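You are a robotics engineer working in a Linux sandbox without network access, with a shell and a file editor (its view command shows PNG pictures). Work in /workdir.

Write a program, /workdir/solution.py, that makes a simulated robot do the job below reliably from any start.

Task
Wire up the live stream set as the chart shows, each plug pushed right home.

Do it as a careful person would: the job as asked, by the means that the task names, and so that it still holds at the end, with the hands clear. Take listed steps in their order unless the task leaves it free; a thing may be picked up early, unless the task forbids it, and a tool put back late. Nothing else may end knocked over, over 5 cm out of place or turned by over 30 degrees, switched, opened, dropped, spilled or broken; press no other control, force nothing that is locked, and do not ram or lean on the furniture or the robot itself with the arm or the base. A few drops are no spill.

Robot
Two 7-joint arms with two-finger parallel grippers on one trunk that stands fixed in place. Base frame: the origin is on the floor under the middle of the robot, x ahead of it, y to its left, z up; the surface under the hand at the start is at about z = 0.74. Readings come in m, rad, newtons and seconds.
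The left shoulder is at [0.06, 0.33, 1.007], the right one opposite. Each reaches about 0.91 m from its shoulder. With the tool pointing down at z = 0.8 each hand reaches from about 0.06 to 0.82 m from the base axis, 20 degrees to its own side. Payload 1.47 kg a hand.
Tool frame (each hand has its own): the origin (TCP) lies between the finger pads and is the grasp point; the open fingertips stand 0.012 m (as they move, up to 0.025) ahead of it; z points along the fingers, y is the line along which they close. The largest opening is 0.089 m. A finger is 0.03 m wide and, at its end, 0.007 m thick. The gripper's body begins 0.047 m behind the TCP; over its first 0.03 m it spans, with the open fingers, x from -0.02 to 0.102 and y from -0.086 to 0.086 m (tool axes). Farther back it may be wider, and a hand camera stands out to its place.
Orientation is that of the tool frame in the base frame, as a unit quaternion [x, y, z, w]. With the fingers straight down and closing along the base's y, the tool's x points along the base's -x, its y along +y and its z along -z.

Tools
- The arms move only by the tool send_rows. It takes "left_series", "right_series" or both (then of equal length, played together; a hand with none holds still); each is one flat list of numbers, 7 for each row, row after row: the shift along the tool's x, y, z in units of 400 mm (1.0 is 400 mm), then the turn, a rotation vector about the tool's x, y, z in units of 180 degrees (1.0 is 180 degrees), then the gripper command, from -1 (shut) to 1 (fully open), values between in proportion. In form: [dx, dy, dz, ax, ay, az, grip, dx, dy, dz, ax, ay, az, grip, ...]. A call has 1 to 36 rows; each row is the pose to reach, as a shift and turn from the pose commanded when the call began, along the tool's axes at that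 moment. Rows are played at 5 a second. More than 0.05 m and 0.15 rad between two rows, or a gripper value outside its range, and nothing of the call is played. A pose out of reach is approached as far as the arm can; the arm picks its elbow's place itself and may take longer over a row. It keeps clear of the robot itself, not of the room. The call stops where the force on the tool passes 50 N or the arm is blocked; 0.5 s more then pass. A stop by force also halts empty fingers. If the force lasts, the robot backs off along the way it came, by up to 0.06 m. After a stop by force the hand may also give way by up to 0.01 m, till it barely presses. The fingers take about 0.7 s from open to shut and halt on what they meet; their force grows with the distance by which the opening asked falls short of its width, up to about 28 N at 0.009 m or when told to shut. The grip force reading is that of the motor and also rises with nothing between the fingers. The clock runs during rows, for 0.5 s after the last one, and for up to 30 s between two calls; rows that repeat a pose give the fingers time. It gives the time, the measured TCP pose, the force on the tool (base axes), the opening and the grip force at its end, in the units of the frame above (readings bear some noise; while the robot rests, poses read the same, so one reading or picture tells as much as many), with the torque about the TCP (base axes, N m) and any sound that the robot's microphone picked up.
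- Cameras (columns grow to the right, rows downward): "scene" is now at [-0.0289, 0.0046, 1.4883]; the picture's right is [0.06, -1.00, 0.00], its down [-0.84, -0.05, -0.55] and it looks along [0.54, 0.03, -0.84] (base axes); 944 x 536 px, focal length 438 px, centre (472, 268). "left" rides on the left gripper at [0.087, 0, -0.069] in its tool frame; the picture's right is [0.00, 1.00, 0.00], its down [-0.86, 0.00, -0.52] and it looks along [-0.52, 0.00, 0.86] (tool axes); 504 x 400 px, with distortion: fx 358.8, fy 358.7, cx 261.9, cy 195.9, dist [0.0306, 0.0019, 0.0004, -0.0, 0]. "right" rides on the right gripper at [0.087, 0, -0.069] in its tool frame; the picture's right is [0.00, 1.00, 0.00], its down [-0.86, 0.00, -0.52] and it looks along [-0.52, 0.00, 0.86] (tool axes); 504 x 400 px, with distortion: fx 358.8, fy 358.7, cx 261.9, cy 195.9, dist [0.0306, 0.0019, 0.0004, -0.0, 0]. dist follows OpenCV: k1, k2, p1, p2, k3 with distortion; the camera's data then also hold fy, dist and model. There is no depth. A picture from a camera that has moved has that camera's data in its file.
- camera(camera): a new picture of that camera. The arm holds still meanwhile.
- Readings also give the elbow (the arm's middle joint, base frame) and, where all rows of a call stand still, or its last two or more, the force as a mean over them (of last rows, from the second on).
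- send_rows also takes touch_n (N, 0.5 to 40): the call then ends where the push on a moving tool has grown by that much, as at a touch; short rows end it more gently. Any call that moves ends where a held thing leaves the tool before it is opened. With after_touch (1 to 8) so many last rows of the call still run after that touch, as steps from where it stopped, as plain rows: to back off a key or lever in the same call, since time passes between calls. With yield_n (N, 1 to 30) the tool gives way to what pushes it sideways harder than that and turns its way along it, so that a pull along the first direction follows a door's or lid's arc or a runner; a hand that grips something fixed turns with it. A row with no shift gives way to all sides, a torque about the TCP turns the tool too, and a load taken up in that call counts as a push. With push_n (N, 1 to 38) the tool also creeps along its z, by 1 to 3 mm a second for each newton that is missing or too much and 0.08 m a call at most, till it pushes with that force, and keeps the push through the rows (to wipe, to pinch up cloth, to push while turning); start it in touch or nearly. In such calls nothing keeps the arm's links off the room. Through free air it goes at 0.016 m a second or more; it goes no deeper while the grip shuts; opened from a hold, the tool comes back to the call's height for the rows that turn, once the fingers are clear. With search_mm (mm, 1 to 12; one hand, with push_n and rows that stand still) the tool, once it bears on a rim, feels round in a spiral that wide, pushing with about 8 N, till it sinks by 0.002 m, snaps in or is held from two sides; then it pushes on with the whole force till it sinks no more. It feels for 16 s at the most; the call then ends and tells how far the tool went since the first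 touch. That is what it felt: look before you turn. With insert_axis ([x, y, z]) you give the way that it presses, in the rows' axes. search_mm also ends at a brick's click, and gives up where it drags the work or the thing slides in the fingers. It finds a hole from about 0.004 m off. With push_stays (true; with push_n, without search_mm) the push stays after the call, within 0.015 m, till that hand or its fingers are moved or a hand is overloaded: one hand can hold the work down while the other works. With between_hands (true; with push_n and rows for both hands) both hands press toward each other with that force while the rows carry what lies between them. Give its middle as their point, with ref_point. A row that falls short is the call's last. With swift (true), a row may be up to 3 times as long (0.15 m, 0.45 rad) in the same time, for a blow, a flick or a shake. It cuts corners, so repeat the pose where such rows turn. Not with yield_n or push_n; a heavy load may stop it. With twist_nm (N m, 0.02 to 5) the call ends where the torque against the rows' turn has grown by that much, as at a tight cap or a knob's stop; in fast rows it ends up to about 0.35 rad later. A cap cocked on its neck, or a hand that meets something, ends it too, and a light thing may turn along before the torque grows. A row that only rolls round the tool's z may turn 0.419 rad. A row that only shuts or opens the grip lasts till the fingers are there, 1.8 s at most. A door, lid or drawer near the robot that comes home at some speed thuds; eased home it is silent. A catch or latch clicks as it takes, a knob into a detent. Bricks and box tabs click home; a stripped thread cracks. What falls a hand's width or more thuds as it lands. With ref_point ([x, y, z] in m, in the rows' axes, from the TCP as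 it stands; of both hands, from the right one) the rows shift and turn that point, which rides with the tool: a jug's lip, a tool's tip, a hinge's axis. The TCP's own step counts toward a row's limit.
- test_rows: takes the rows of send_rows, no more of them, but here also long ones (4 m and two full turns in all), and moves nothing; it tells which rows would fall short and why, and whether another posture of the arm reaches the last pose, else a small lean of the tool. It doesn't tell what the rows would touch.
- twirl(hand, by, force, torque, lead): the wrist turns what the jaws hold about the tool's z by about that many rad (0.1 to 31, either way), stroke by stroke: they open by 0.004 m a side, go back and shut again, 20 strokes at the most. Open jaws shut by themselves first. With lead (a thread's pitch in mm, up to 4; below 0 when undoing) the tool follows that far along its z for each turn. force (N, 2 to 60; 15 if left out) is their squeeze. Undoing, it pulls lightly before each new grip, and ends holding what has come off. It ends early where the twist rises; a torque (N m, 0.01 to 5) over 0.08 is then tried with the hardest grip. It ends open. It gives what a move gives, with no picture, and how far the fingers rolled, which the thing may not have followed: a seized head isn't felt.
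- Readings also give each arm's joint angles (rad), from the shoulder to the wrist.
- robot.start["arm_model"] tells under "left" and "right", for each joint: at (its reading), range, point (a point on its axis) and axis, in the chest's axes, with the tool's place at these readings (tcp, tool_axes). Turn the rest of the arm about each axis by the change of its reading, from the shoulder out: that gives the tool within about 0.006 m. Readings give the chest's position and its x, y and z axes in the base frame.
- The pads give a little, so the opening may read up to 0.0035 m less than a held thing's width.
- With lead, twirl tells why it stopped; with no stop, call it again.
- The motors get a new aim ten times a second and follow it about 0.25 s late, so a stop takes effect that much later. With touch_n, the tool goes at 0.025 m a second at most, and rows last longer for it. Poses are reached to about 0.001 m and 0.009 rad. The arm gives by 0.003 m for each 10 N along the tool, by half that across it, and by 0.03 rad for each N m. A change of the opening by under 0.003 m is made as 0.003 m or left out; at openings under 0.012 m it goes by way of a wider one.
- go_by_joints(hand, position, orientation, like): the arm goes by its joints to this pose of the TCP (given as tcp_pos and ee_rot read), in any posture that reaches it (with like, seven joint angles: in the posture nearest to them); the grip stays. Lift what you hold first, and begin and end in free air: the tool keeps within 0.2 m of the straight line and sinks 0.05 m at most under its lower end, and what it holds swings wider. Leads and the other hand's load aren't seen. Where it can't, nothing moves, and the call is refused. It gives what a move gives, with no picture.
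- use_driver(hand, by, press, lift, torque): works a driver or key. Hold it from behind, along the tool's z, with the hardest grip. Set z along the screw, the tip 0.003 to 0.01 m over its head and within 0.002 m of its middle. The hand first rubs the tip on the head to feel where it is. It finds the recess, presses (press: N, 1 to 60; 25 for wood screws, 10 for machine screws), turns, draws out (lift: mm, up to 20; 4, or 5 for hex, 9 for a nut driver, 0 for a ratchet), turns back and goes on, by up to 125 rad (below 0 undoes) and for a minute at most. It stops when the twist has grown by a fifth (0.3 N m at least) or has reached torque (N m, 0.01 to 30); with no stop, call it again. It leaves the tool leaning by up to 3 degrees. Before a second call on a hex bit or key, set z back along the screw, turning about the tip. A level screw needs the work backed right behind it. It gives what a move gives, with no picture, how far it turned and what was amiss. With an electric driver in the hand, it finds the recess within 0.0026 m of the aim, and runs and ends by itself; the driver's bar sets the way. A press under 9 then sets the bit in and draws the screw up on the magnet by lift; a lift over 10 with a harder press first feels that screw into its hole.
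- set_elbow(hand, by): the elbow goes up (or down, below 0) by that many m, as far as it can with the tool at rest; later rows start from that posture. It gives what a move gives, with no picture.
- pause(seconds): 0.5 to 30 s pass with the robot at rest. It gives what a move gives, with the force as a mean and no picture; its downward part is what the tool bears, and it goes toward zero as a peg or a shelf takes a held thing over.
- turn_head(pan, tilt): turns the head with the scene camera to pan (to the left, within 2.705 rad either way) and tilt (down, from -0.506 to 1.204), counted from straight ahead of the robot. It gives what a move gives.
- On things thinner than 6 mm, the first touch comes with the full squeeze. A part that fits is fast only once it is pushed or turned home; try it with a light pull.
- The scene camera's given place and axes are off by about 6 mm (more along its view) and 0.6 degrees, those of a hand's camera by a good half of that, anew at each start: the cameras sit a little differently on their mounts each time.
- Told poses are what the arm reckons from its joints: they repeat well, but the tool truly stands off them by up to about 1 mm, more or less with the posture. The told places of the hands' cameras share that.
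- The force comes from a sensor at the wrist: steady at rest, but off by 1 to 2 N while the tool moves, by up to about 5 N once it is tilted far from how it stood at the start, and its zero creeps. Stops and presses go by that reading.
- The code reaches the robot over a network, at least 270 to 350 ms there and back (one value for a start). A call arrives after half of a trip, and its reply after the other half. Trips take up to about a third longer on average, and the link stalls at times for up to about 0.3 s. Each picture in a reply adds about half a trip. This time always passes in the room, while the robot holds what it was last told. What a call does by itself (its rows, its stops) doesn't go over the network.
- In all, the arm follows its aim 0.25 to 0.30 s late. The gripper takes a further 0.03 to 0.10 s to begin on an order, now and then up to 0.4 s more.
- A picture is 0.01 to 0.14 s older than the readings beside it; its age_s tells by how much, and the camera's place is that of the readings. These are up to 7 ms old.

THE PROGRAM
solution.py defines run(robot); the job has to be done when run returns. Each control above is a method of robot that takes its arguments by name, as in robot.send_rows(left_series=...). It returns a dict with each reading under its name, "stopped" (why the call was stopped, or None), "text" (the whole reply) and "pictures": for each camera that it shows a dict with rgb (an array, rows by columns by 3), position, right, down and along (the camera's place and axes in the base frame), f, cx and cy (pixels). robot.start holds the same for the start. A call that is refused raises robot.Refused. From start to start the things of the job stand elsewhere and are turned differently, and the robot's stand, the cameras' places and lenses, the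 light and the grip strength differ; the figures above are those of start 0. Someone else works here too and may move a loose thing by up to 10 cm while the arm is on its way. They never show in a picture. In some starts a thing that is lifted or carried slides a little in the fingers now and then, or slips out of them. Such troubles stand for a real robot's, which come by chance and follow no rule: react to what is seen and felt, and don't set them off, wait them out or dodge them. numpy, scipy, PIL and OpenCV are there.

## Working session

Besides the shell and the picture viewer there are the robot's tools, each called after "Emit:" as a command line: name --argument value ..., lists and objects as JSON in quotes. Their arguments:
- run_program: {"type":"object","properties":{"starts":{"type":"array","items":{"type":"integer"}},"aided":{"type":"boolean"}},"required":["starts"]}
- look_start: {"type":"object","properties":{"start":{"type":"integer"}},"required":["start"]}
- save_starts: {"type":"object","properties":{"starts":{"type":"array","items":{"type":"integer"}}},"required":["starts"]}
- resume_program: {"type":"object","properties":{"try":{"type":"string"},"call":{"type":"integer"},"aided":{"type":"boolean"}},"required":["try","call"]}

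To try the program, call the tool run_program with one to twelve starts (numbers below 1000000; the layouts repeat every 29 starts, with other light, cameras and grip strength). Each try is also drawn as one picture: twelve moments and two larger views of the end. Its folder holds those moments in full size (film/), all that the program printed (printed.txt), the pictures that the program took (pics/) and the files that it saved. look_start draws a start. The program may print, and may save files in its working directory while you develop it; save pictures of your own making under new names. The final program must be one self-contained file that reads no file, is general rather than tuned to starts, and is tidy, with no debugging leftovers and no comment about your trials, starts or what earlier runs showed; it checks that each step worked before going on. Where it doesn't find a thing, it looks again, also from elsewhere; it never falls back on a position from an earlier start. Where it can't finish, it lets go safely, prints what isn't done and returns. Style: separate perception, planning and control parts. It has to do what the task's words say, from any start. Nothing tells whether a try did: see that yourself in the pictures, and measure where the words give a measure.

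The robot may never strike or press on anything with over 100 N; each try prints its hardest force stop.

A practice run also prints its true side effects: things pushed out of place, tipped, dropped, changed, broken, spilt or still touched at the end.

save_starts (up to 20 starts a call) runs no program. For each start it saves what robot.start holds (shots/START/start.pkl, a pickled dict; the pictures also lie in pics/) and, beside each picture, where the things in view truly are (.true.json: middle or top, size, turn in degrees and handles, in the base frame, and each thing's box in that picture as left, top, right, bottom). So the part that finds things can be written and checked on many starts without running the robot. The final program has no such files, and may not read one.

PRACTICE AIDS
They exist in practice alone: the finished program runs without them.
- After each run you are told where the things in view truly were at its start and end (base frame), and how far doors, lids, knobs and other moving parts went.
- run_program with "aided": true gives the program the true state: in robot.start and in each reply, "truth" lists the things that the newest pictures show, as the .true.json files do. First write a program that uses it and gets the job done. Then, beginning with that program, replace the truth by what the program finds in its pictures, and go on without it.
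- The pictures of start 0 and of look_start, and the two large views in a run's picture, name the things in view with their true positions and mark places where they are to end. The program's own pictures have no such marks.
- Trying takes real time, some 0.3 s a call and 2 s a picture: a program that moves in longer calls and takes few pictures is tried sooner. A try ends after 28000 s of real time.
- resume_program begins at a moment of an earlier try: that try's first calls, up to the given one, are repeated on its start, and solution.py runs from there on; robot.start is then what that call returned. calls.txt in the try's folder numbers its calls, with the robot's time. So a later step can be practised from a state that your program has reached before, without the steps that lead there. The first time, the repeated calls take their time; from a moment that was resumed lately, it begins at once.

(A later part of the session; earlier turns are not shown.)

```bash
cd /workdir; for d in runs/023_start*; do echo == $d; grep -h -E 'SETBACK' $d/log.txt | cut -c1-160; done; cat dev/insp.py; python3 dev/insp.py 023
```

```text
== runs/023_start32
SETBACK ['red lead to charger SOUND'] the plug had to be laid out first
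SETBACK ['red lead to charger SOUND'] the fingers came down on something
SETBACK ['red lead to charger SOUND'] the fingers came down on something
SETBACK ['red lead to charger SOUND'] the fingers came down on something
SETBACK ['red lead to charger SOUND'] the fingers came down on something
SETBACK ['red lead to charger SOUND'] the fingers came down on something
SETBACK ['red lead to charger SOUND'] the plug had to be laid out first
SETBACK ['red lead to charger SOUND'] the plug had to be laid out first
SETBACK ['red lead to charger SOUND'] the views of the plug don't agree
SETBACK ['red lead to charger SOUND'] the views of the plug don't agree
== runs/023_start33
SETBACK ['green lead to mixer LIVE'] the plug had to be laid out first
== runs/023_start43
SETBACK ['green lead to phone dock AUDIO'] the plug had to be laid out first
== runs/023_start45
SETBACK ['yellow lead to ring light POWER'] the plug had to be laid out first
SETBACK ['green lead to phone dock AUDIO'] the plug had to be laid out first
SETBACK ['green lead to mixer LIVE'] the plug had to be laid out first
== runs/023_start50
SETBACK ['purple lead to microphone OUT'] the plug had to be laid out first
== runs/023_start53
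SETBACK ['yellow lead to charger LAMP'] the plug had to be laid out first
SETBACK ['blue lead to charger PHONE'] the plug had to be laid out first
SETBACK ['yellow lead to ring light POWER'] the plug had to be laid out first
== runs/023_start54
SETBACK ['green lead to phone dock AUDIO'] the plug had to be laid out first
SETBACK ['yellow lead to charger LAMP'] the plug had to be laid out first
== runs/023_start57
SETBACK ['green lead to phone dock AUDIO'] the plug had to be laid out first
== runs/023_start59
== runs/023_start63
SETBACK ['yellow lead to ring light POWER'] the plug had to be laid out first
SETBACK ['blue lead to charger PHONE'] the plug had to be laid out first
SETBACK ['red lead to charger SOUND'] the socket can't be seen
import sys,glob,re
for d in sorted(glob.glob(f'/workdir/runs/{int(sys.argv[1]):03d}_*')):
    L=open(d+'/log.txt').read().splitlines(); print(d[-12:]); seen=set(); snap={}
    link=None
    for i,l in enumerate(L):
        if l.startswith('NEXT'): link=l[5:]
        m=re.match(r'  watch.*felt (\S+) seen (\S+) snap (\w+)',l)
        if m and link and not seen: snap[link]=(m[2],m[3])
        m=re.match(r'inspect (.*?) \(',l)
        if m and m[1] not in seen:
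            seen.add(m[1]); o=[]
            for k in L[i+1:]:
                if not k.startswith('  gap fit'): break
                o.append(k[10:])
            print('  ',m[1].replace('lead to ','').ljust(26),snap.get(m[1]),L[i-1].split()[1],o[-1:] ,len(o))
/023_start32
   green phone dock AUDIO     ('-5.4', 'False') 102 ['0.72 [-4.5, -0.4, -0.0] [-0.1, 0.8, 0.6]'] 1
   purple microphone OUT      ('-0.7', 'True') 163 ['0.7 [0.1, -0.3, 0.0] [0.1, 0.2, 0.4]'] 1
   purple mixer MIC           ('-0.5', 'True') 164 ['0.71 [-0.2, 0.1, -0.0] [0.1, 2.0, 0.1]'] 1
   red mixer POWER            ('0.8', 'True') 165 ['0.67 [-1.1, -0.7, -0.0] [-0.5, 1.6, 8.1]'] 1
   green mixer LIVE           ('-0.3', 'True') 166 ['0.71 [-1.2, -0.6, -0.0] [0.0, 2.5, 0.8]'] 1
   blue charger PHONE         ('-1.5', 'True') 167 ['0.24 [-1.0, -2.7, 0.0] [-0.4, 0.5, 2.9]'] 1
   yellow charger LAMP        ('-0.4', 'True') 168 ['0.72 [-0.1, 0.1, -0.0] [0.0, -0.6, 0.2]'] 1
   blue phone dock POWER      ('-1.2', 'True') 170 ['0.65 [-1.2, 0.2, -0.0] [0.7, -0.7, -6.0]'] 1
   yellow ring light POWER    ('-1.5', 'True') 171 ['0.72 [-0.0, -0.2, -0.0] [-0.1, -0.3, -0.4]'] 1
/023_start33
   purple microphone OUT      ('-0.3', 'True') 117 ['0.7 [0.4, 0.0, 0.0] [0.0, -1.2, -0.1]'] 1
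   purple mixer MIC           ('-1.4', 'True') 118 ['0.71 [0.3, -0.2, -0.0] [0.0, -0.1, 0.0]'] 1
   red mixer POWER            ('0.3', 'True') 119 ['0.68 [-0.2, -0.2, -0.0] [-0.0, -0.3, 0.1]'] 1
   green mixer LIVE           ('0.1', 'True') 120 ['0.74 [-1.4, -0.0, -0.0] [0.1, 2.7, -0.4]'] 1
   red charger SOUND          ('-1.5', 'True') 121 ['0.67 [-0.2, -0.1, -0.0] [0.1, 1.0, -2.4]'] 1
   blue charger PHONE         ('-1.5', 'True') 122 ['0.66 [0.2, -0.2, -0.0] [0.1, -0.2, 0.5]'] 1
   yellow charger LAMP        ('-0.8', 'True') 123 ['0.73 [0.0, 0.1, -0.0] [0.0, 0.3, 1.0]'] 1
   green phone dock AUDIO     ('0.5', 'True') 124 ['0.7 [-0.2, -0.3, -0.0] [0.0, 2.1, -0.6]'] 1
   blue phone dock POWER      ('-1.1', 'True') 125 ['0.68 [-0.3, -0.1, -0.0] [0.0, 0.1, -2.8]'] 1
   yellow ring light POWER    ('-1.2', 'True') 126 ['0.71 [0.0, -0.2, -0.0] [-0.0, 0.6, -0.4]'] 1
/023_start43
   purple microphone OUT      ('-1.1', 'True') 107 ['0.67 [0.2, -0.2, 0.0] [0.0, 0.2, 0.1]'] 1
   purple mixer MIC           ('-0.9', 'True') 108 ['0.71 [-0.5, -0.0, 0.0] [0.1, 1.9, 0.6]'] 1
   red mixer POWER            ('-0.3', 'True') 109 ['0.68 [-0.2, -0.3, -0.0] [0.0, 2.0, -1.5]'] 1
   green mixer LIVE           ('-0.7', 'True') 110 ['0.73 [-0.3, -0.5, -0.0] [0.0, 2.7, 0.2]'] 1
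   red charger SOUND          ('-2.0', 'True') 111 ['0.67 [0.3, -0.3, -0.0] [-0.2, 1.6, -1.4]'] 1
   blue charger PHONE         ('-1.2', 'True') 112 ['0.67 [-0.2, -0.4, -0.0] [0.1, 0.2, 2.4]'] 1
   yellow charger LAMP        ('-0.6', 'True') 113 ['0.74 [0.0, 0.1, -0.0] [0.0, 1.1, 0.8]'] 1
   green phone dock AUDIO     ('-1.0', 'True') 114 ['0.73 [0.1, -0.5, -0.0] [0.1, 1.8, 0.3]'] 1
   blue phone dock POWER      ('-1.5', 'True') 115 ['0.68 [0.1, -0.4, -0.0] [0.1, 0.9, -0.4]'] 1
   yellow ring light POWER    ('-0.5', 'True') 116 ['0.73 [-0.5, -0.2, -0.0] [-0.0, 2.2, -0.6]'] 1
/023_start45
   purple microphone OUT      ('-2.5', 'True') 121 ['0.49 [1.9, 0.3, 0.1] [0.0, -3.9, 1.4]'] 1
   purple mixer MIC           ('-1.2', 'True') 122 ['0.72 [-0.5, -0.0, 0.0] [0.1, 2.0, -0.3]'] 1
   red mixer POWER            ('-0.6', 'True') 123 ['0.68 [-0.5, -0.4, -0.0] [-0.0, 0.8, -0.7]'] 1
   green mixer LIVE           ('-0.8', 'True') 124 ['0.7 [-1.1, -0.5, -0.0] [0.0, 4.0, -0.3]'] 1
   red charger SOUND          ('-1.7', 'True') 125 ['0.68 [-0.5, 0.3, -0.0] [-0.2, 0.9, -2.2]'] 1
   blue charger PHONE         ('-1.0', 'True') 126 ['0.65 [-0.9, -0.4, -0.0] [0.5, 1.5, 2.7]'] 1
   yellow charger LAMP        ('-0.4', 'True') 127 ['0.73 [-0.4, -0.2, 0.0] [0.0, 0.8, 1.5]'] 1
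   green phone dock AUDIO     ('-3.7', 'True') 128 ['0.71 [-0.3, -0.5, -0.0] [0.1, 3.8, -0.6]'] 1
   blue phone dock POWER      ('-1.9', 'True') 129 ['0.67 [-0.3, -0.0, -0.0] [0.0, 2.0, -1.0]'] 1
   yellow ring light POWER    ('-0.3', 'True') 130 ['0.74 [-0.2, -0.1, -0.0] [-0.0, 2.6, -0.2]'] 1
/023_start50
   purple microphone OUT      ('0.6', 'True') 106 ['0.7 [0.4, -0.4, 0.0] [0.1, -0.1, 0.5]'] 1
   purple mixer MIC           ('0.2', 'True') 107 ['0.72 [-0.3, -0.3, -0.0] [0.0, 3.3, -0.0]'] 1
   red mixer POWER            ('-0.0', 'True') 108 ['0.71 [-0.9, -0.1, -0.0] [-0.0, 3.1, -1.4]'] 1
   green mixer LIVE           ('-0.7', 'True') 109 ['0.71 [-1.3, -0.2, -0.0] [0.1, 5.2, 0.6]'] 1
   red charger SOUND          ('-0.7', 'True') 110 ['0.66 [-0.5, -0.2, -0.0] [0.1, 1.2, -2.5]'] 1
   blue charger PHONE         ('-1.5', 'True') 111 ['0.66 [0.0, -0.2, -0.0] [-0.2, 1.9, 1.5]'] 1
   yellow charger LAMP        ('-0.7', 'True') 112 ['0.71 [-0.2, 0.1, -0.0] [0.1, 1.5, 1.1]'] 1
   green phone dock AUDIO     ('-1.2', 'True') 113 ['0.7 [0.3, -0.4, -0.0] [-0.0, 0.9, -0.3]'] 1
   blue phone dock POWER      ('-2.3', 'True') 114 ['0.68 [0.3, -0.3, -0.0] [0.1, -1.2, -1.3]'] 1
   yellow ring light POWER    ('-1.0', 'True') 115 ['0.73 [-0.1, -0.2, -0.0] [0.0, 1.4, -0.2]'] 1
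/023_start53
   purple microphone OUT      ('1.5', 'True') 126 ['0.67 [-0.3, -0.3, -0.0] [0.1, -0.2, 0.3]'] 1
   purple mixer MIC           ('0.0', 'True') 127 ['0.71 [-0.1, 0.1, -0.0] [0.1, 1.6, 0.4]'] 1
   red mixer POWER            ('0.2', 'True') 128 ['0.69 [-1.2, -0.7, -0.0] [-0.2, 0.4, 5.0]'] 1
   green mixer LIVE           ('-0.9', 'True') 129 ['0.69 [-0.5, -0.5, -0.0] [0.0, 4.0, 0.6]'] 1
   red charger SOUND          ('-0.8', 'True') 130 ['0.67 [0.0, -0.1, -0.0] [0.0, -0.2, -0.9]'] 1
   blue charger PHONE         ('-7.0', 'True') 131 ['0.68 [0.2, -0.2, -0.0] [0.1, 0.3, 0.5]'] 1
   yellow charger LAMP        ('-0.8', 'True') 132 ['0.69 [-1.2, -0.5, -0.0] [-0.1, -0.2, 2.4]'] 1
   green phone dock AUDIO     ('-1.1', 'True') 133 ['0.69 [0.2, -0.4, -0.0] [0.0, 1.1, -0.5]'] 1
   blue phone dock POWER      ('-1.9', 'True') 134 ['0.68 [0.1, -0.4, -0.0] [0.1, 0.4, -0.7]'] 1
   yellow ring light POWER    ('-0.2', 'True') 135 ['0.72 [0.0, -0.2, 0.0] [0.0, 1.2, -0.0]'] 1
/023_start54
   purple microphone OUT      ('-0.2', 'True') 110 ['0.72 [0.6, -0.1, 0.0] [-0.0, -1.7, -0.1]'] 1
   purple mixer MIC           ('-0.8', 'True') 111 ['0.72 [0.0, 0.1, 0.0] [0.0, 0.4, 0.2]'] 1
   red mixer POWER            ('-0.1', 'True') 112 ['0.68 [-0.8, -0.6, -0.0] [0.2, -0.0, 1.6]'] 1
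   green mixer LIVE           ('-0.1', 'True') 113 ['0.73 [-0.3, -0.7, -0.0] [-0.0, 1.0, 0.4]'] 1
   red charger SOUND          ('-1.0', 'True') 114 ['0.67 [0.0, -0.1, -0.0] [-0.0, -0.2, -0.4]'] 1
   blue charger PHONE         ('-0.6', 'True') 115 ['0.66 [-0.3, -0.3, -0.0] [-0.0, -0.3, 2.3]'] 1
   yellow charger LAMP        ('-0.3', 'True') 116 ['0.73 [0.1, 0.2, -0.0] [0.0, 1.7, -0.1]'] 1
   green phone dock AUDIO     ('-1.1', 'True') 117 ['0.69 [-0.1, -0.4, -0.0] [-0.0, 1.5, 0.1]'] 1
   blue phone dock POWER      ('-0.8', 'True') 118 ['0.68 [-0.3, -0.1, -0.0] [0.1, 1.3, -0.3]'] 1
   yellow ring light POWER    ('-0.9', 'True') 119 ['0.74 [0.0, -0.1, -0.0] [0.0, 0.3, -0.4]'] 1
/023_start57
   blue phone dock POWER      ('-2.8', 'False') 96 ['0.66 [0.2, 0.1, -0.0] [0.2, 2.1, -1.4]'] 1
   green phone dock AUDIO     None 111 ['0.71 [-4.5, -0.9, -0.0] [0.0, 1.7, 1.5]'] 1
   purple microphone OUT      ('0.0', 'True') 129 ['0.67 [0.4, -0.1, 0.0] [0.0, -0.8, -0.3]'] 1
   purple mixer MIC           ('-2.2', 'True') 130 ['0.72 [-0.2, -0.2, -0.0] [0.1, 2.5, 0.2]'] 1
   red mixer POWER            ('-0.4', 'True') 131 ['0.68 [-0.5, -0.3, -0.0] [-0.1, 0.7, 2.0]'] 1
   green mixer LIVE           ('-0.6', 'True') 132 ['0.73 [-0.3, -0.2, -0.0] [-0.0, 2.5, 0.6]'] 1
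   red charger SOUND          ('-0.9', 'True') 133 ['0.68 [-0.1, -0.3, -0.0] [-0.1, 0.5, -1.6]'] 1
   blue charger PHONE         ('-1.7', 'True') 134 ['0.65 [0.0, -0.1, -0.0] [-0.4, 1.6, 1.7]'] 1
   yellow charger LAMP        ('0.4', 'True') 135 ['0.72 [0.1, 0.1, -0.0] [0.0, -0.6, 0.6]'] 1
   yellow ring light POWER    ('-1.3', 'True') 138 ['0.71 [-0.0, -0.2, -0.0] [0.0, 0.4, -0.2]'] 1
/023_start59
   purple microphone OUT      ('0.1', 'True') 99 ['0.66 [0.3, -0.2, 0.0] [0.0, 0.5, 0.2]'] 1
   purple mixer MIC           ('-1.0', 'True') 100 ['0.72 [-0.1, -0.1, -0.0] [0.1, 2.6, 0.2]'] 1
   red mixer POWER            ('-4.4', 'True') 101 ['0.68 [-0.4, -0.3, -0.0] [0.2, 2.8, -0.7]'] 1
   green mixer LIVE           ('-0.7', 'True') 102 ['0.73 [-0.5, -0.2, -0.0] [0.0, 3.5, 0.4]'] 1
   red charger SOUND          ('-0.0', 'True') 103 ['0.67 [0.1, -0.4, -0.0] [0.0, 0.6, 0.4]'] 1
   blue charger PHONE         ('-1.5', 'True') 104 ['0.66 [-0.2, -0.5, -0.0] [0.0, 0.5, 3.6]'] 1
   yellow charger LAMP        ('-1.2', 'True') 105 ['0.73 [-0.2, -0.2, 0.0] [0.0, 0.9, 1.6]'] 1
   green phone dock AUDIO     ('-1.2', 'True') 106 ['0.73 [0.0, -0.4, -0.0] [0.0, 3.4, -0.4]'] 1
   blue phone dock POWER      ('-1.1', 'True') 107 ['0.69 [-0.4, -0.2, -0.0] [0.1, -0.4, -3.4]'] 1
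   yellow ring light POWER    ('-1.7', 'True') 108 ['0.74 [-0.0, -0.2, -0.0] [-0.0, 0.8, -0.6]'] 1
/023_start63
   purple microphone OUT      ('-0.2', 'True') 114 ['0.69 [0.2, -0.0, 0.0] [-0.0, 0.0, 0.1]'] 1
   purple mixer MIC           ('-0.8', 'True') 115 ['0.72 [-0.1, -0.2, -0.0] [0.0, 1.8, -0.1]'] 1
   red mixer POWER            ('0.5', 'True') 116 ['0.68 [-1.2, 0.2, -0.0] [-0.2, 1.2, -5.8]'] 1
   green mixer LIVE           ('-1.3', 'True') 117 ['0.71 [-1.8, -0.3, -0.0] [-0.0, 2.7, -0.2]'] 1
   red charger SOUND          ('-2.2', 'True') 118 [] 0
   blue charger PHONE         ('-1.7', 'True') 121 [] 0
   yellow charger LAMP        ('None', 'True') 124 ['0.74 [-0.5, 0.3, -0.0] [0.0, 2.9, -1.1]'] 1
   green phone dock AUDIO     ('-0.7', 'True') 125 ['0.71 [-0.3, -0.3, -0.0] [0.0, 1.8, -0.2]'] 1
   blue phone dock POWER      ('0.1', 'True') 126 ['0.68 [-0.3, 0.0, -0.0] [-0.0, 1.4, -1.1]'] 1
   yellow ring light POWER    ('0.2', 'True') 127 ['0.74 [-0.1, -0.0, -0.0] [-0.0, 0.7, -1.0]'] 1
```

View /workdir/runs/023_start32/film.png

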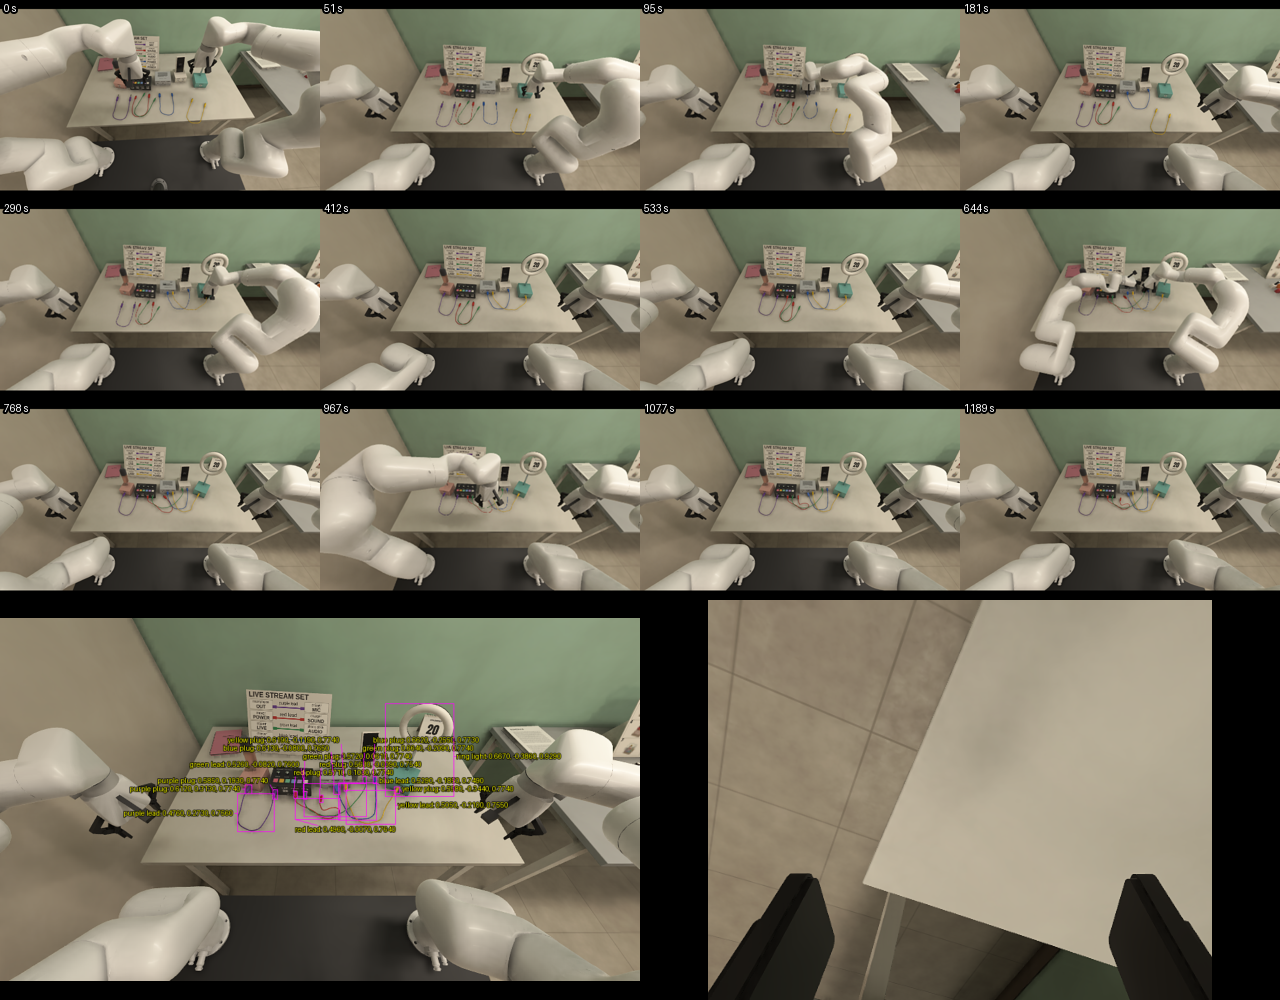

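```bash
cd /workdir; grep -n -v -E '^      (\.|test|view)|^  (loose|rank|gap fit|fit|held|front)' runs/023_start32/log.txt | cut -c1-190 | grep -v -E 'plug fit|refine|^[0-9]+:    [a-z]' | sed -n 1,230p
```

```text
5:calibrate left [2.2, -0.7, -5.4] [165.75    160.26074 140.3711 ]
8:calibrate right [0.4, -0.0, 2.2] [157.1792   143.8125   122.990234]
14:device microphone (628.6, 313.2, -10.0) (618.6, 311.2, -13.4)
17:device mixer (593.6, 131.1, 0.0) (586.4, 129.0, -4.6)
19:      swung left [300.1, 500.2, 979.5] [0.3, 0.2, -0.3] [-0.051 -0.714 -0.463  2.55  -0.314  1.262 -2.323]
22:device charger (642.3, -67.7, 0.0) (634.0, -72.5, -1.9)
25:device phone dock (670.4, -231.8, 0.0) (663.0, -238.6, 4.3)
28:device ring light (593.6, -395.9, 0.0) (585.9, -403.8, -5.1)
29:scene fix [0.5, 1.9, -7.3] [-0.3, 0.2, -0.1]
31:      swung right [300.4, -499.0, 981.9] [0.1, 0.0, 0.5] [-0.045 -0.709 -0.457  2.543 -0.312  1.272 -2.316]
33:  changed microphone 0.0
34:  changed mixer 0.0
35:  changed charger 0.0
36:  changed phone dock 0.0
37:  changed ring light 0.0
53:NEXT blue lead to charger PHONE
60:  measure USB-C 0.5 [-1.3, 0.4, 2.6] [-6.9, 2.7, -0.1]
61:  measure USB-A 0.66 [0.0, 0.0, 0.1] [3.4, 1.1, 0.1]
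62:  examined USB-A [521.0, -36.8, 745.1] -0.7 rough off [3.0, 0.8, -0.0]
64:  grasp blue lead to charger PHONE right firm cost 1.0 open 28.0 angles [-0.7, 0.0, -0.0] hold [20.0, 0.0, -21.4] place None
68:  width 17.9 z 0.1
73:  sight (634.0, -72.5, -1.9) (633.8, -72.5, -2.0)
79:  touch [0.0, 0.0] depth 3.2 at [-4.8, -0.3, 0.1]
82:  creep 0.86 0.32
84:  watch creep [0.0, 0.1] (633.8, -72.4, -2.0) felt 2.2 seen 2.5 snap False
88:  creep 0.84 0.32
90:  watch creep [0.5, 0.3] (634.3, -72.2, -2.0) felt -0.9 seen -1.5 snap True
96:  changed microphone 0.0
97:  changed mixer 0.0
98:  changed charger 0.03
99:  changed phone dock 0.0
100:  changed ring light 0.0
115:NEXT blue lead to phone dock POWER
122:  measure USB-C 0.64 [0.1, -0.0, -0.2] [2.0, 0.4, -0.0]
123:  examined USB-C [521.7, -145.4, 744.8] 3.8 rough off [2.3, 1.4, 0.0]
125:  grasp blue lead to phone dock POWER right firm cost 1.0 open 24.0 angles [3.8, -0.0, 0.0] hold [20.0, 0.0, -21.7] place None
129:  width 14.1 z 0.2
134:  sight (663.0, -238.6, 4.3) (662.7, -238.5, 4.5)
140:  touch [0.0, 0.0] depth 0.4 at [-5.6, -0.4, 0.0]
143:  creep 0.83 0.21
145:  watch creep [0.2, -0.2] (662.9, -238.8, 4.5) felt 3.1 seen 3.5 snap False
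148:  creep 0.81 0.21
150:  watch creep [0.7, -0.4] (663.4, -239.0, 4.5) felt 2.1 seen 1.8 snap False
153:  creep 0.78 0.21
155:  watch creep [1.4, -0.8] (664.1, -239.3, 4.5) felt 0.5 seen 0.5 snap False
159:  creep 0.71 0.21
161:  watch creep [3.0, -1.2] (665.7, -239.7, 4.5) felt -0.9 seen -1.2 snap True
166:      swung right [298.0, -498.3, 979.6] [-0.4, -0.2, 0.2] [-0.056 -0.728 -0.456  2.562 -0.316  1.262 -2.314]
168:  changed microphone 0.0
169:  changed mixer 0.0
170:  changed charger 0.0
171:  changed phone dock 0.02
172:  changed ring light 0.0
185:NEXT yellow lead to charger LAMP
192:  measure barrel 0.68 [-0.2, 0.0, 0.8] [-0.0, 1.1, 0.2]
193:  examined barrel [452.8, -303.6, 746.5] -28.3 rough off [1.2, 1.6, -0.0]
195:  grasp yellow lead to charger LAMP right firm cost 1.0 open 23.0 angles [-28.3, 0.0, 0.0] hold [20.0, 0.0, -20.0] place None
199:  width 12.8 z -0.2
204:  sight (634.3, -72.2, -2.0) (634.2, -72.4, -2.1)
210:  touch [0.0, 0.0] depth 1.2 at [-8.3, 0.0, -0.2]
216:  touch [0.0, 1.5] depth 1.5 at [-8.0, -0.0, 0.2]
219:  creep 0.81 0.12
221:  watch creep [0.8, -0.3] (634.9, -72.7, -2.1) felt 4.0 seen 4.1 snap False
225:  creep 0.81 0.12
227:  watch creep [1.9, -1.0] (636.1, -73.5, -2.1) felt -0.0 seen -0.4 snap True
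232:      swung right [300.4, -499.7, 980.3] [0.5, -0.3, -0.1] [-0.049 -0.714 -0.464  2.548 -0.311  1.264 -2.314]
234:  changed microphone 0.0
235:  changed mixer 0.0
236:  changed charger 0.02
237:  changed phone dock 0.0
238:  changed ring light 0.0
250:NEXT yellow lead to ring light POWER
257:  measure barrel 0.67 [-0.2, 0.0, 0.6] [-0.0, -0.3, -0.1]
258:  examined barrel [411.4, -391.7, 746.5] -88.9 rough off [-1.4, 1.7, -0.0]
260:  grasp yellow lead to ring light POWER right firm cost 1.0 open 23.0 angles [-88.9, 0.0, 0.0] hold [20.0, 0.0, -20.0] place None
264:  width 12.8 z -0.6
269:  sight (585.9, -403.8, -5.1) (586.0, -403.9, -5.4)
275:  touch [0.0, 0.0] depth 4.2 at [-5.3, 0.2, 0.1]
278:  creep 0.76 0.29
280:  watch creep [-0.0, 0.1] (586.0, -403.8, -5.4) felt 1.0 seen 1.6 snap False
284:  creep 0.77 0.29
286:  watch creep [0.1, 0.3] (586.1, -403.6, -5.4) felt -0.9 seen -1.5 snap True
291:      swung right [300.2, -500.5, 980.6] [-0.1, -0.2, -0.2] [-0.051 -0.705 -0.459  2.543 -0.311  1.267 -2.321]
293:  changed microphone 0.0
294:  changed mixer 0.0
295:  changed charger 0.0
296:  changed phone dock 0.0
297:  changed ring light 0.03
307:NEXT purple lead to mixer MIC
314:  measure jack 0.72 [0.1, -0.0, -0.2] [0.0, 1.4, 0.0]
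315:  examined jack [494.1, 212.4, 747.5] -3.8 rough off [3.9, -0.4, 0.0]
317:  grasp purple lead to mixer MIC left firm cost 1.0 open 25.0 angles [-3.8, 0.0, 0.0] hold [20.0, 0.0, -19.0] place None
321:  width 14.7 z -0.5
326:  sight (586.4, 129.0, -4.6) (586.2, 129.4, -4.5)
332:  touch [0.0, 0.0] depth 20.6 at [-9.4, -0.7, -0.3]
335:  creep 0.88 0.18
337:  watch creep [0.4, 0.1] (586.6, 129.4, -4.5) felt 3.0 seen 3.3 snap False
341:  creep 0.9 0.18
343:  watch creep [0.6, -0.0] (586.8, 129.4, -4.5) felt -0.8 seen -0.5 snap True
348:      swung left [301.2, 499.2, 982.0] [0.0, -0.3, 0.3] [-0.045 -0.705 -0.459  2.539 -0.309  1.271 -2.323]
350:  changed microphone 0.0
351:  changed mixer 0.0
352:  changed charger 0.0
353:  changed phone dock 0.0
354:  changed ring light 0.0
363:NEXT purple lead to microphone OUT
370:  measure jack 0.68 [-0.1, 0.0, 0.2] [0.0, 1.5, -0.1]
371:  examined jack [503.9, 321.7, 747.5] 2.8 rough off [4.1, -1.7, -0.0]
373:  grasp purple lead to microphone OUT left firm cost 1.0 open 25.0 angles [2.8, 0.0, 0.0] hold [20.0, 0.0, -19.0] place None
377:  width 14.7 z 0.9
382:  sight (618.6, 311.2, -13.4) (619.4, 311.5, -13.2)
388:  touch [0.0, 0.0] depth 19.2 at [-10.8, -0.5, -0.2]
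391:  creep 0.61 0.18
393:  watch creep [0.1, -0.1] (619.4, 311.4, -13.2) felt 6.2 seen 6.1 snap False
396:  creep 0.61 0.18
398:  watch creep [0.3, 0.0] (619.6, 311.5, -13.2) felt 1.4 seen 1.5 snap False
402:  creep 0.55 0.18
404:  watch creep [0.5, -0.2] (619.9, 311.3, -13.2) felt -0.4 seen -0.7 snap True
410:  changed microphone 0.02
411:  changed mixer 0.0
412:  changed charger 0.0
413:  changed phone dock 0.0
414:  changed ring light 0.0
421:NEXT green lead to mixer LIVE
428:  measure mini jack 0.7 [-0.1, -0.0, 0.4] [-0.0, 2.0, 0.4]
429:  examined mini jack [536.5, 97.7, 746.0] -26.4 rough off [1.5, 0.3, -0.0]
431:  grasp green lead to mixer LIVE left firm cost 1.0 open 22.0 angles [-26.4, 0.0, 0.0] hold [20.0, 0.0, -20.5] place None
435:  width 12.0 z 1.0
440:  sight (586.8, 129.4, -4.5) (586.8, 129.0, -4.8)
446:  touch [0.0, 0.0] depth 6.2 at [-7.8, -0.3, -0.1]
449:  creep 0.89 0.26
451:  watch creep [0.2, -0.0] (587.0, 129.0, -4.8) felt 3.9 seen 4.1 snap False
454:  creep 0.89 0.26
456:  watch creep [0.7, -1.0] (587.5, 128.0, -4.8) felt 1.4 seen 2.0 snap False
460:  creep 0.88 0.26
462:  watch creep [1.3, -2.4] (588.1, 126.6, -4.8) felt -1.8 seen -0.3 snap True
468:  changed microphone 0.0
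469:  changed mixer 0.0
470:  changed charger 0.0
471:  changed phone dock 0.0
472:  changed ring light 0.0
478:NEXT red lead to mixer POWER
485:  measure USB-C 0.67 [-0.2, -0.0, 0.5] [-0.4, -0.4, -0.0]
486:  measure USB-A 0.5 [1.6, 0.9, -3.4] [13.4, 7.7, 2.0]
487:  examined USB-C [508.7, 168.4, 744.8] -15.2 rough off [3.3, -0.4, -0.0]
489:  grasp red lead to mixer POWER left firm cost 1.0 open 24.0 angles [-15.2, 0.0, -0.0] hold [20.0, 0.0, -21.7] place None
493:  width 14.1 z 0.2
498:  sight (588.1, 126.6, -4.8) (587.3, 126.9, -3.8)
504:  touch [0.0, 0.0] depth -0.6 at [-6.6, 0.2, 0.2]
507:  creep 0.94 0.29
509:  watch creep [0.0, 0.2] (587.3, 127.1, -3.8) felt 3.5 seen 4.7 snap False
512:  creep 0.91 0.29
514:  watch creep [0.3, 0.3] (587.6, 127.2, -3.8) felt 2.5 seen 3.2 snap False
517:  creep 0.95 0.29
519:  watch creep [0.5, 0.2] (587.8, 127.1, -3.8) felt 1.2 seen 1.8 snap False
523:  creep 0.82 0.29
525:  watch creep [1.0, 0.4] (588.3, 127.3, -3.8) felt -0.1 seen 0.8 snap True
531:  changed microphone 0.0
532:  changed mixer 0.0
533:  changed charger 0.0
534:  changed phone dock 0.0
535:  changed ring light 0.0
540:NEXT red lead to charger SOUND
547:  measure USB-A 0.6 [-0.3, -0.0, 0.9] [-1.2, 0.1, -0.1]
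548:  examined USB-A [518.8, 54.0, 745.1] -5.1 rough off [3.2, -0.0, -0.0]
550:  grasp red lead to charger SOUND left LOOSE cost 7.5 open 17.0 angles [-5.1, 0.0, 0.0] hold [60.7, -0.0, -20.4] place [549.1, -44.3, 745.1]
554:  width 3.2 z 0.3
559:SETBACK ['red lead to charger SOUND'] the plug had to be laid out first
564:  changed microphone 0.0
565:  changed mixer 0.0
566:  changed charger 0.0
567:  changed phone dock 0.0
568:  changed ring light 0.0
573:NEXT green lead to phone dock AUDIO
580:  measure mini jack 0.7 [-0.1, -0.0, 0.4] [0.0, 2.7, 0.2]
581:  examined mini jack [479.1, 1.0, 746.0] -19.5 rough off [0.9, 1.0, -0.0]
583:  grasp green lead to phone dock AUDIO right firm cost 1.0 open 22.0 angles [-19.5, 0.0, 0.0] hold [20.0, 0.0, -20.5] place None
587:  width 12.0 z 0.2
592:  sight (665.7, -239.7, 4.5) (667.7, -239.3, 8.9)
598:  touch [0.0, 0.0] depth 7.4 at [-6.6, 0.1, -0.2]
601:  creep 0.74 0.13
603:  watch creep [-0.0, 1.3] (667.6, -238.0, 8.9) felt 3.8 seen 3.4 snap False
606:  creep 0.69 0.13
608:  watch creep [1.3, 1.6] (669.0, -237.7, 8.9) felt 3.2 seen 3.0 snap False
610:      swung left [486.2, 80.7, 899.4] [0.1, -1.6, -0.6] [ 0.145  0.168  0.403  2.054 -0.093  0.939 -1.761]
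613:  hold green lead to phone dock AUDIO left roll 0.45 spot [40.0, 45.4] z [-0.16  0.93  0.34] cam [ 0.14 -0.32  0.94] room 23.9
618:  steady touch [0.3, 0.8, 1.7]
628:  creep 0.0 0.13
630:  watch creep False None felt 3.3 seen 3.7 snap False
633:  creep -0.0 0.13
635:  watch creep False None felt 0.6 seen 1.8 snap False
638:  creep -0.0 0.13
640:  watch creep False None felt -5.9 seen -5.4 snap False
652:inspect green lead to phone dock AUDIO (669.0, -237.7, 8.9) (673.8, -233.6, 4.8)
658:  width 11.5 z 0.0
662:  creep 0.7 0.21
664:  watch creep [1.9, 2.1] (675.7, -231.5, 4.8) felt -0.5 seen 0.1 snap False
666:      swung left [486.9, 89.3, 900.3] [0.8, 0.8, 0.3] [ 0.068  0.159  0.463  2.068 -0.089  0.935 -1.778]
669:  hold green lead to phone dock AUDIO left roll 0.45 spot [39.9, 45.9] z [-0.16  0.93  0.34] cam [ 0.14 -0.32  0.94] room 23.0
674:  steady touch [0.9, -0.1, 2.0]
685:  creep 0.06 0.21
687:  watch creep False None felt -3.4 seen -3.1 snap True
697:      swung right [300.3, -499.7, 980.0] [-0.1, 0.1, 0.0] [-0.051 -0.709 -0.464  2.546 -0.305  1.264 -2.321]
699:  changed microphone 0.0
700:  changed mixer 0.0
701:  changed charger 0.0
702:  changed phone dock 0.22
703:  changed ring light 0.38
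706:device phone dock (675.2, -230.9, 0.0) (676.8, -232.4, 3.4)
709:device ring light (612.4, -347.8, -30.0) (610.8, -352.5, -31.8)
712:NEXT red lead to charger SOUND
719:  measure USB-A 0.65 [0.1, 0.0, -0.0] [-3.2, 1.1, -0.3]
720:  examined USB-A [595.4, -50.1, 745.1] 36.8 rough off [2.6, 2.1, -0.0]
731:  grasp red lead to charger SOUND right BLOCKED cost 53.9 open 13.7 angles [-0.4, 0.0, 0.0] hold [136.8, 66.4, -20.4] place [549.8, -24.3, 745.1]
734:SETBACK ['red lead to charger SOUND'] the fingers came down on something
741:  changed microphone 0.0
742:  changed mixer 0.0
743:  changed charger 0.0
744:  changed phone dock 0.0
745:  changed ring light 0.0
748:NEXT red lead to charger SOUND
755:  measure USB-A 0.66 [0.1, 0.0, -0.0] [-3.4, 1.3, -0.3]
756:  examined USB-A [595.9, -49.9, 745.1] 36.3 rough off [2.1, 1.9, -0.0]
767:  grasp red lead to charger SOUND right BLOCKED cost 76.7 open 24.7 angles [36.3, 0.0, 0.0] hold [38.0, 0.0, -24.7] place [549.8, -24.3, 745.1]
770:SETBACK ['red lead to charger SOUND'] the fingers came down on something
777:      swung right [299.2, -499.6, 980.7] [-0.1, 0.1, 0.5] [-0.054 -0.714 -0.463  2.548 -0.305  1.267 -2.323]
779:  changed microphone 0.0
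780:  changed mixer 0.0
781:  changed charger 0.0
782:  changed phone dock 0.0
```

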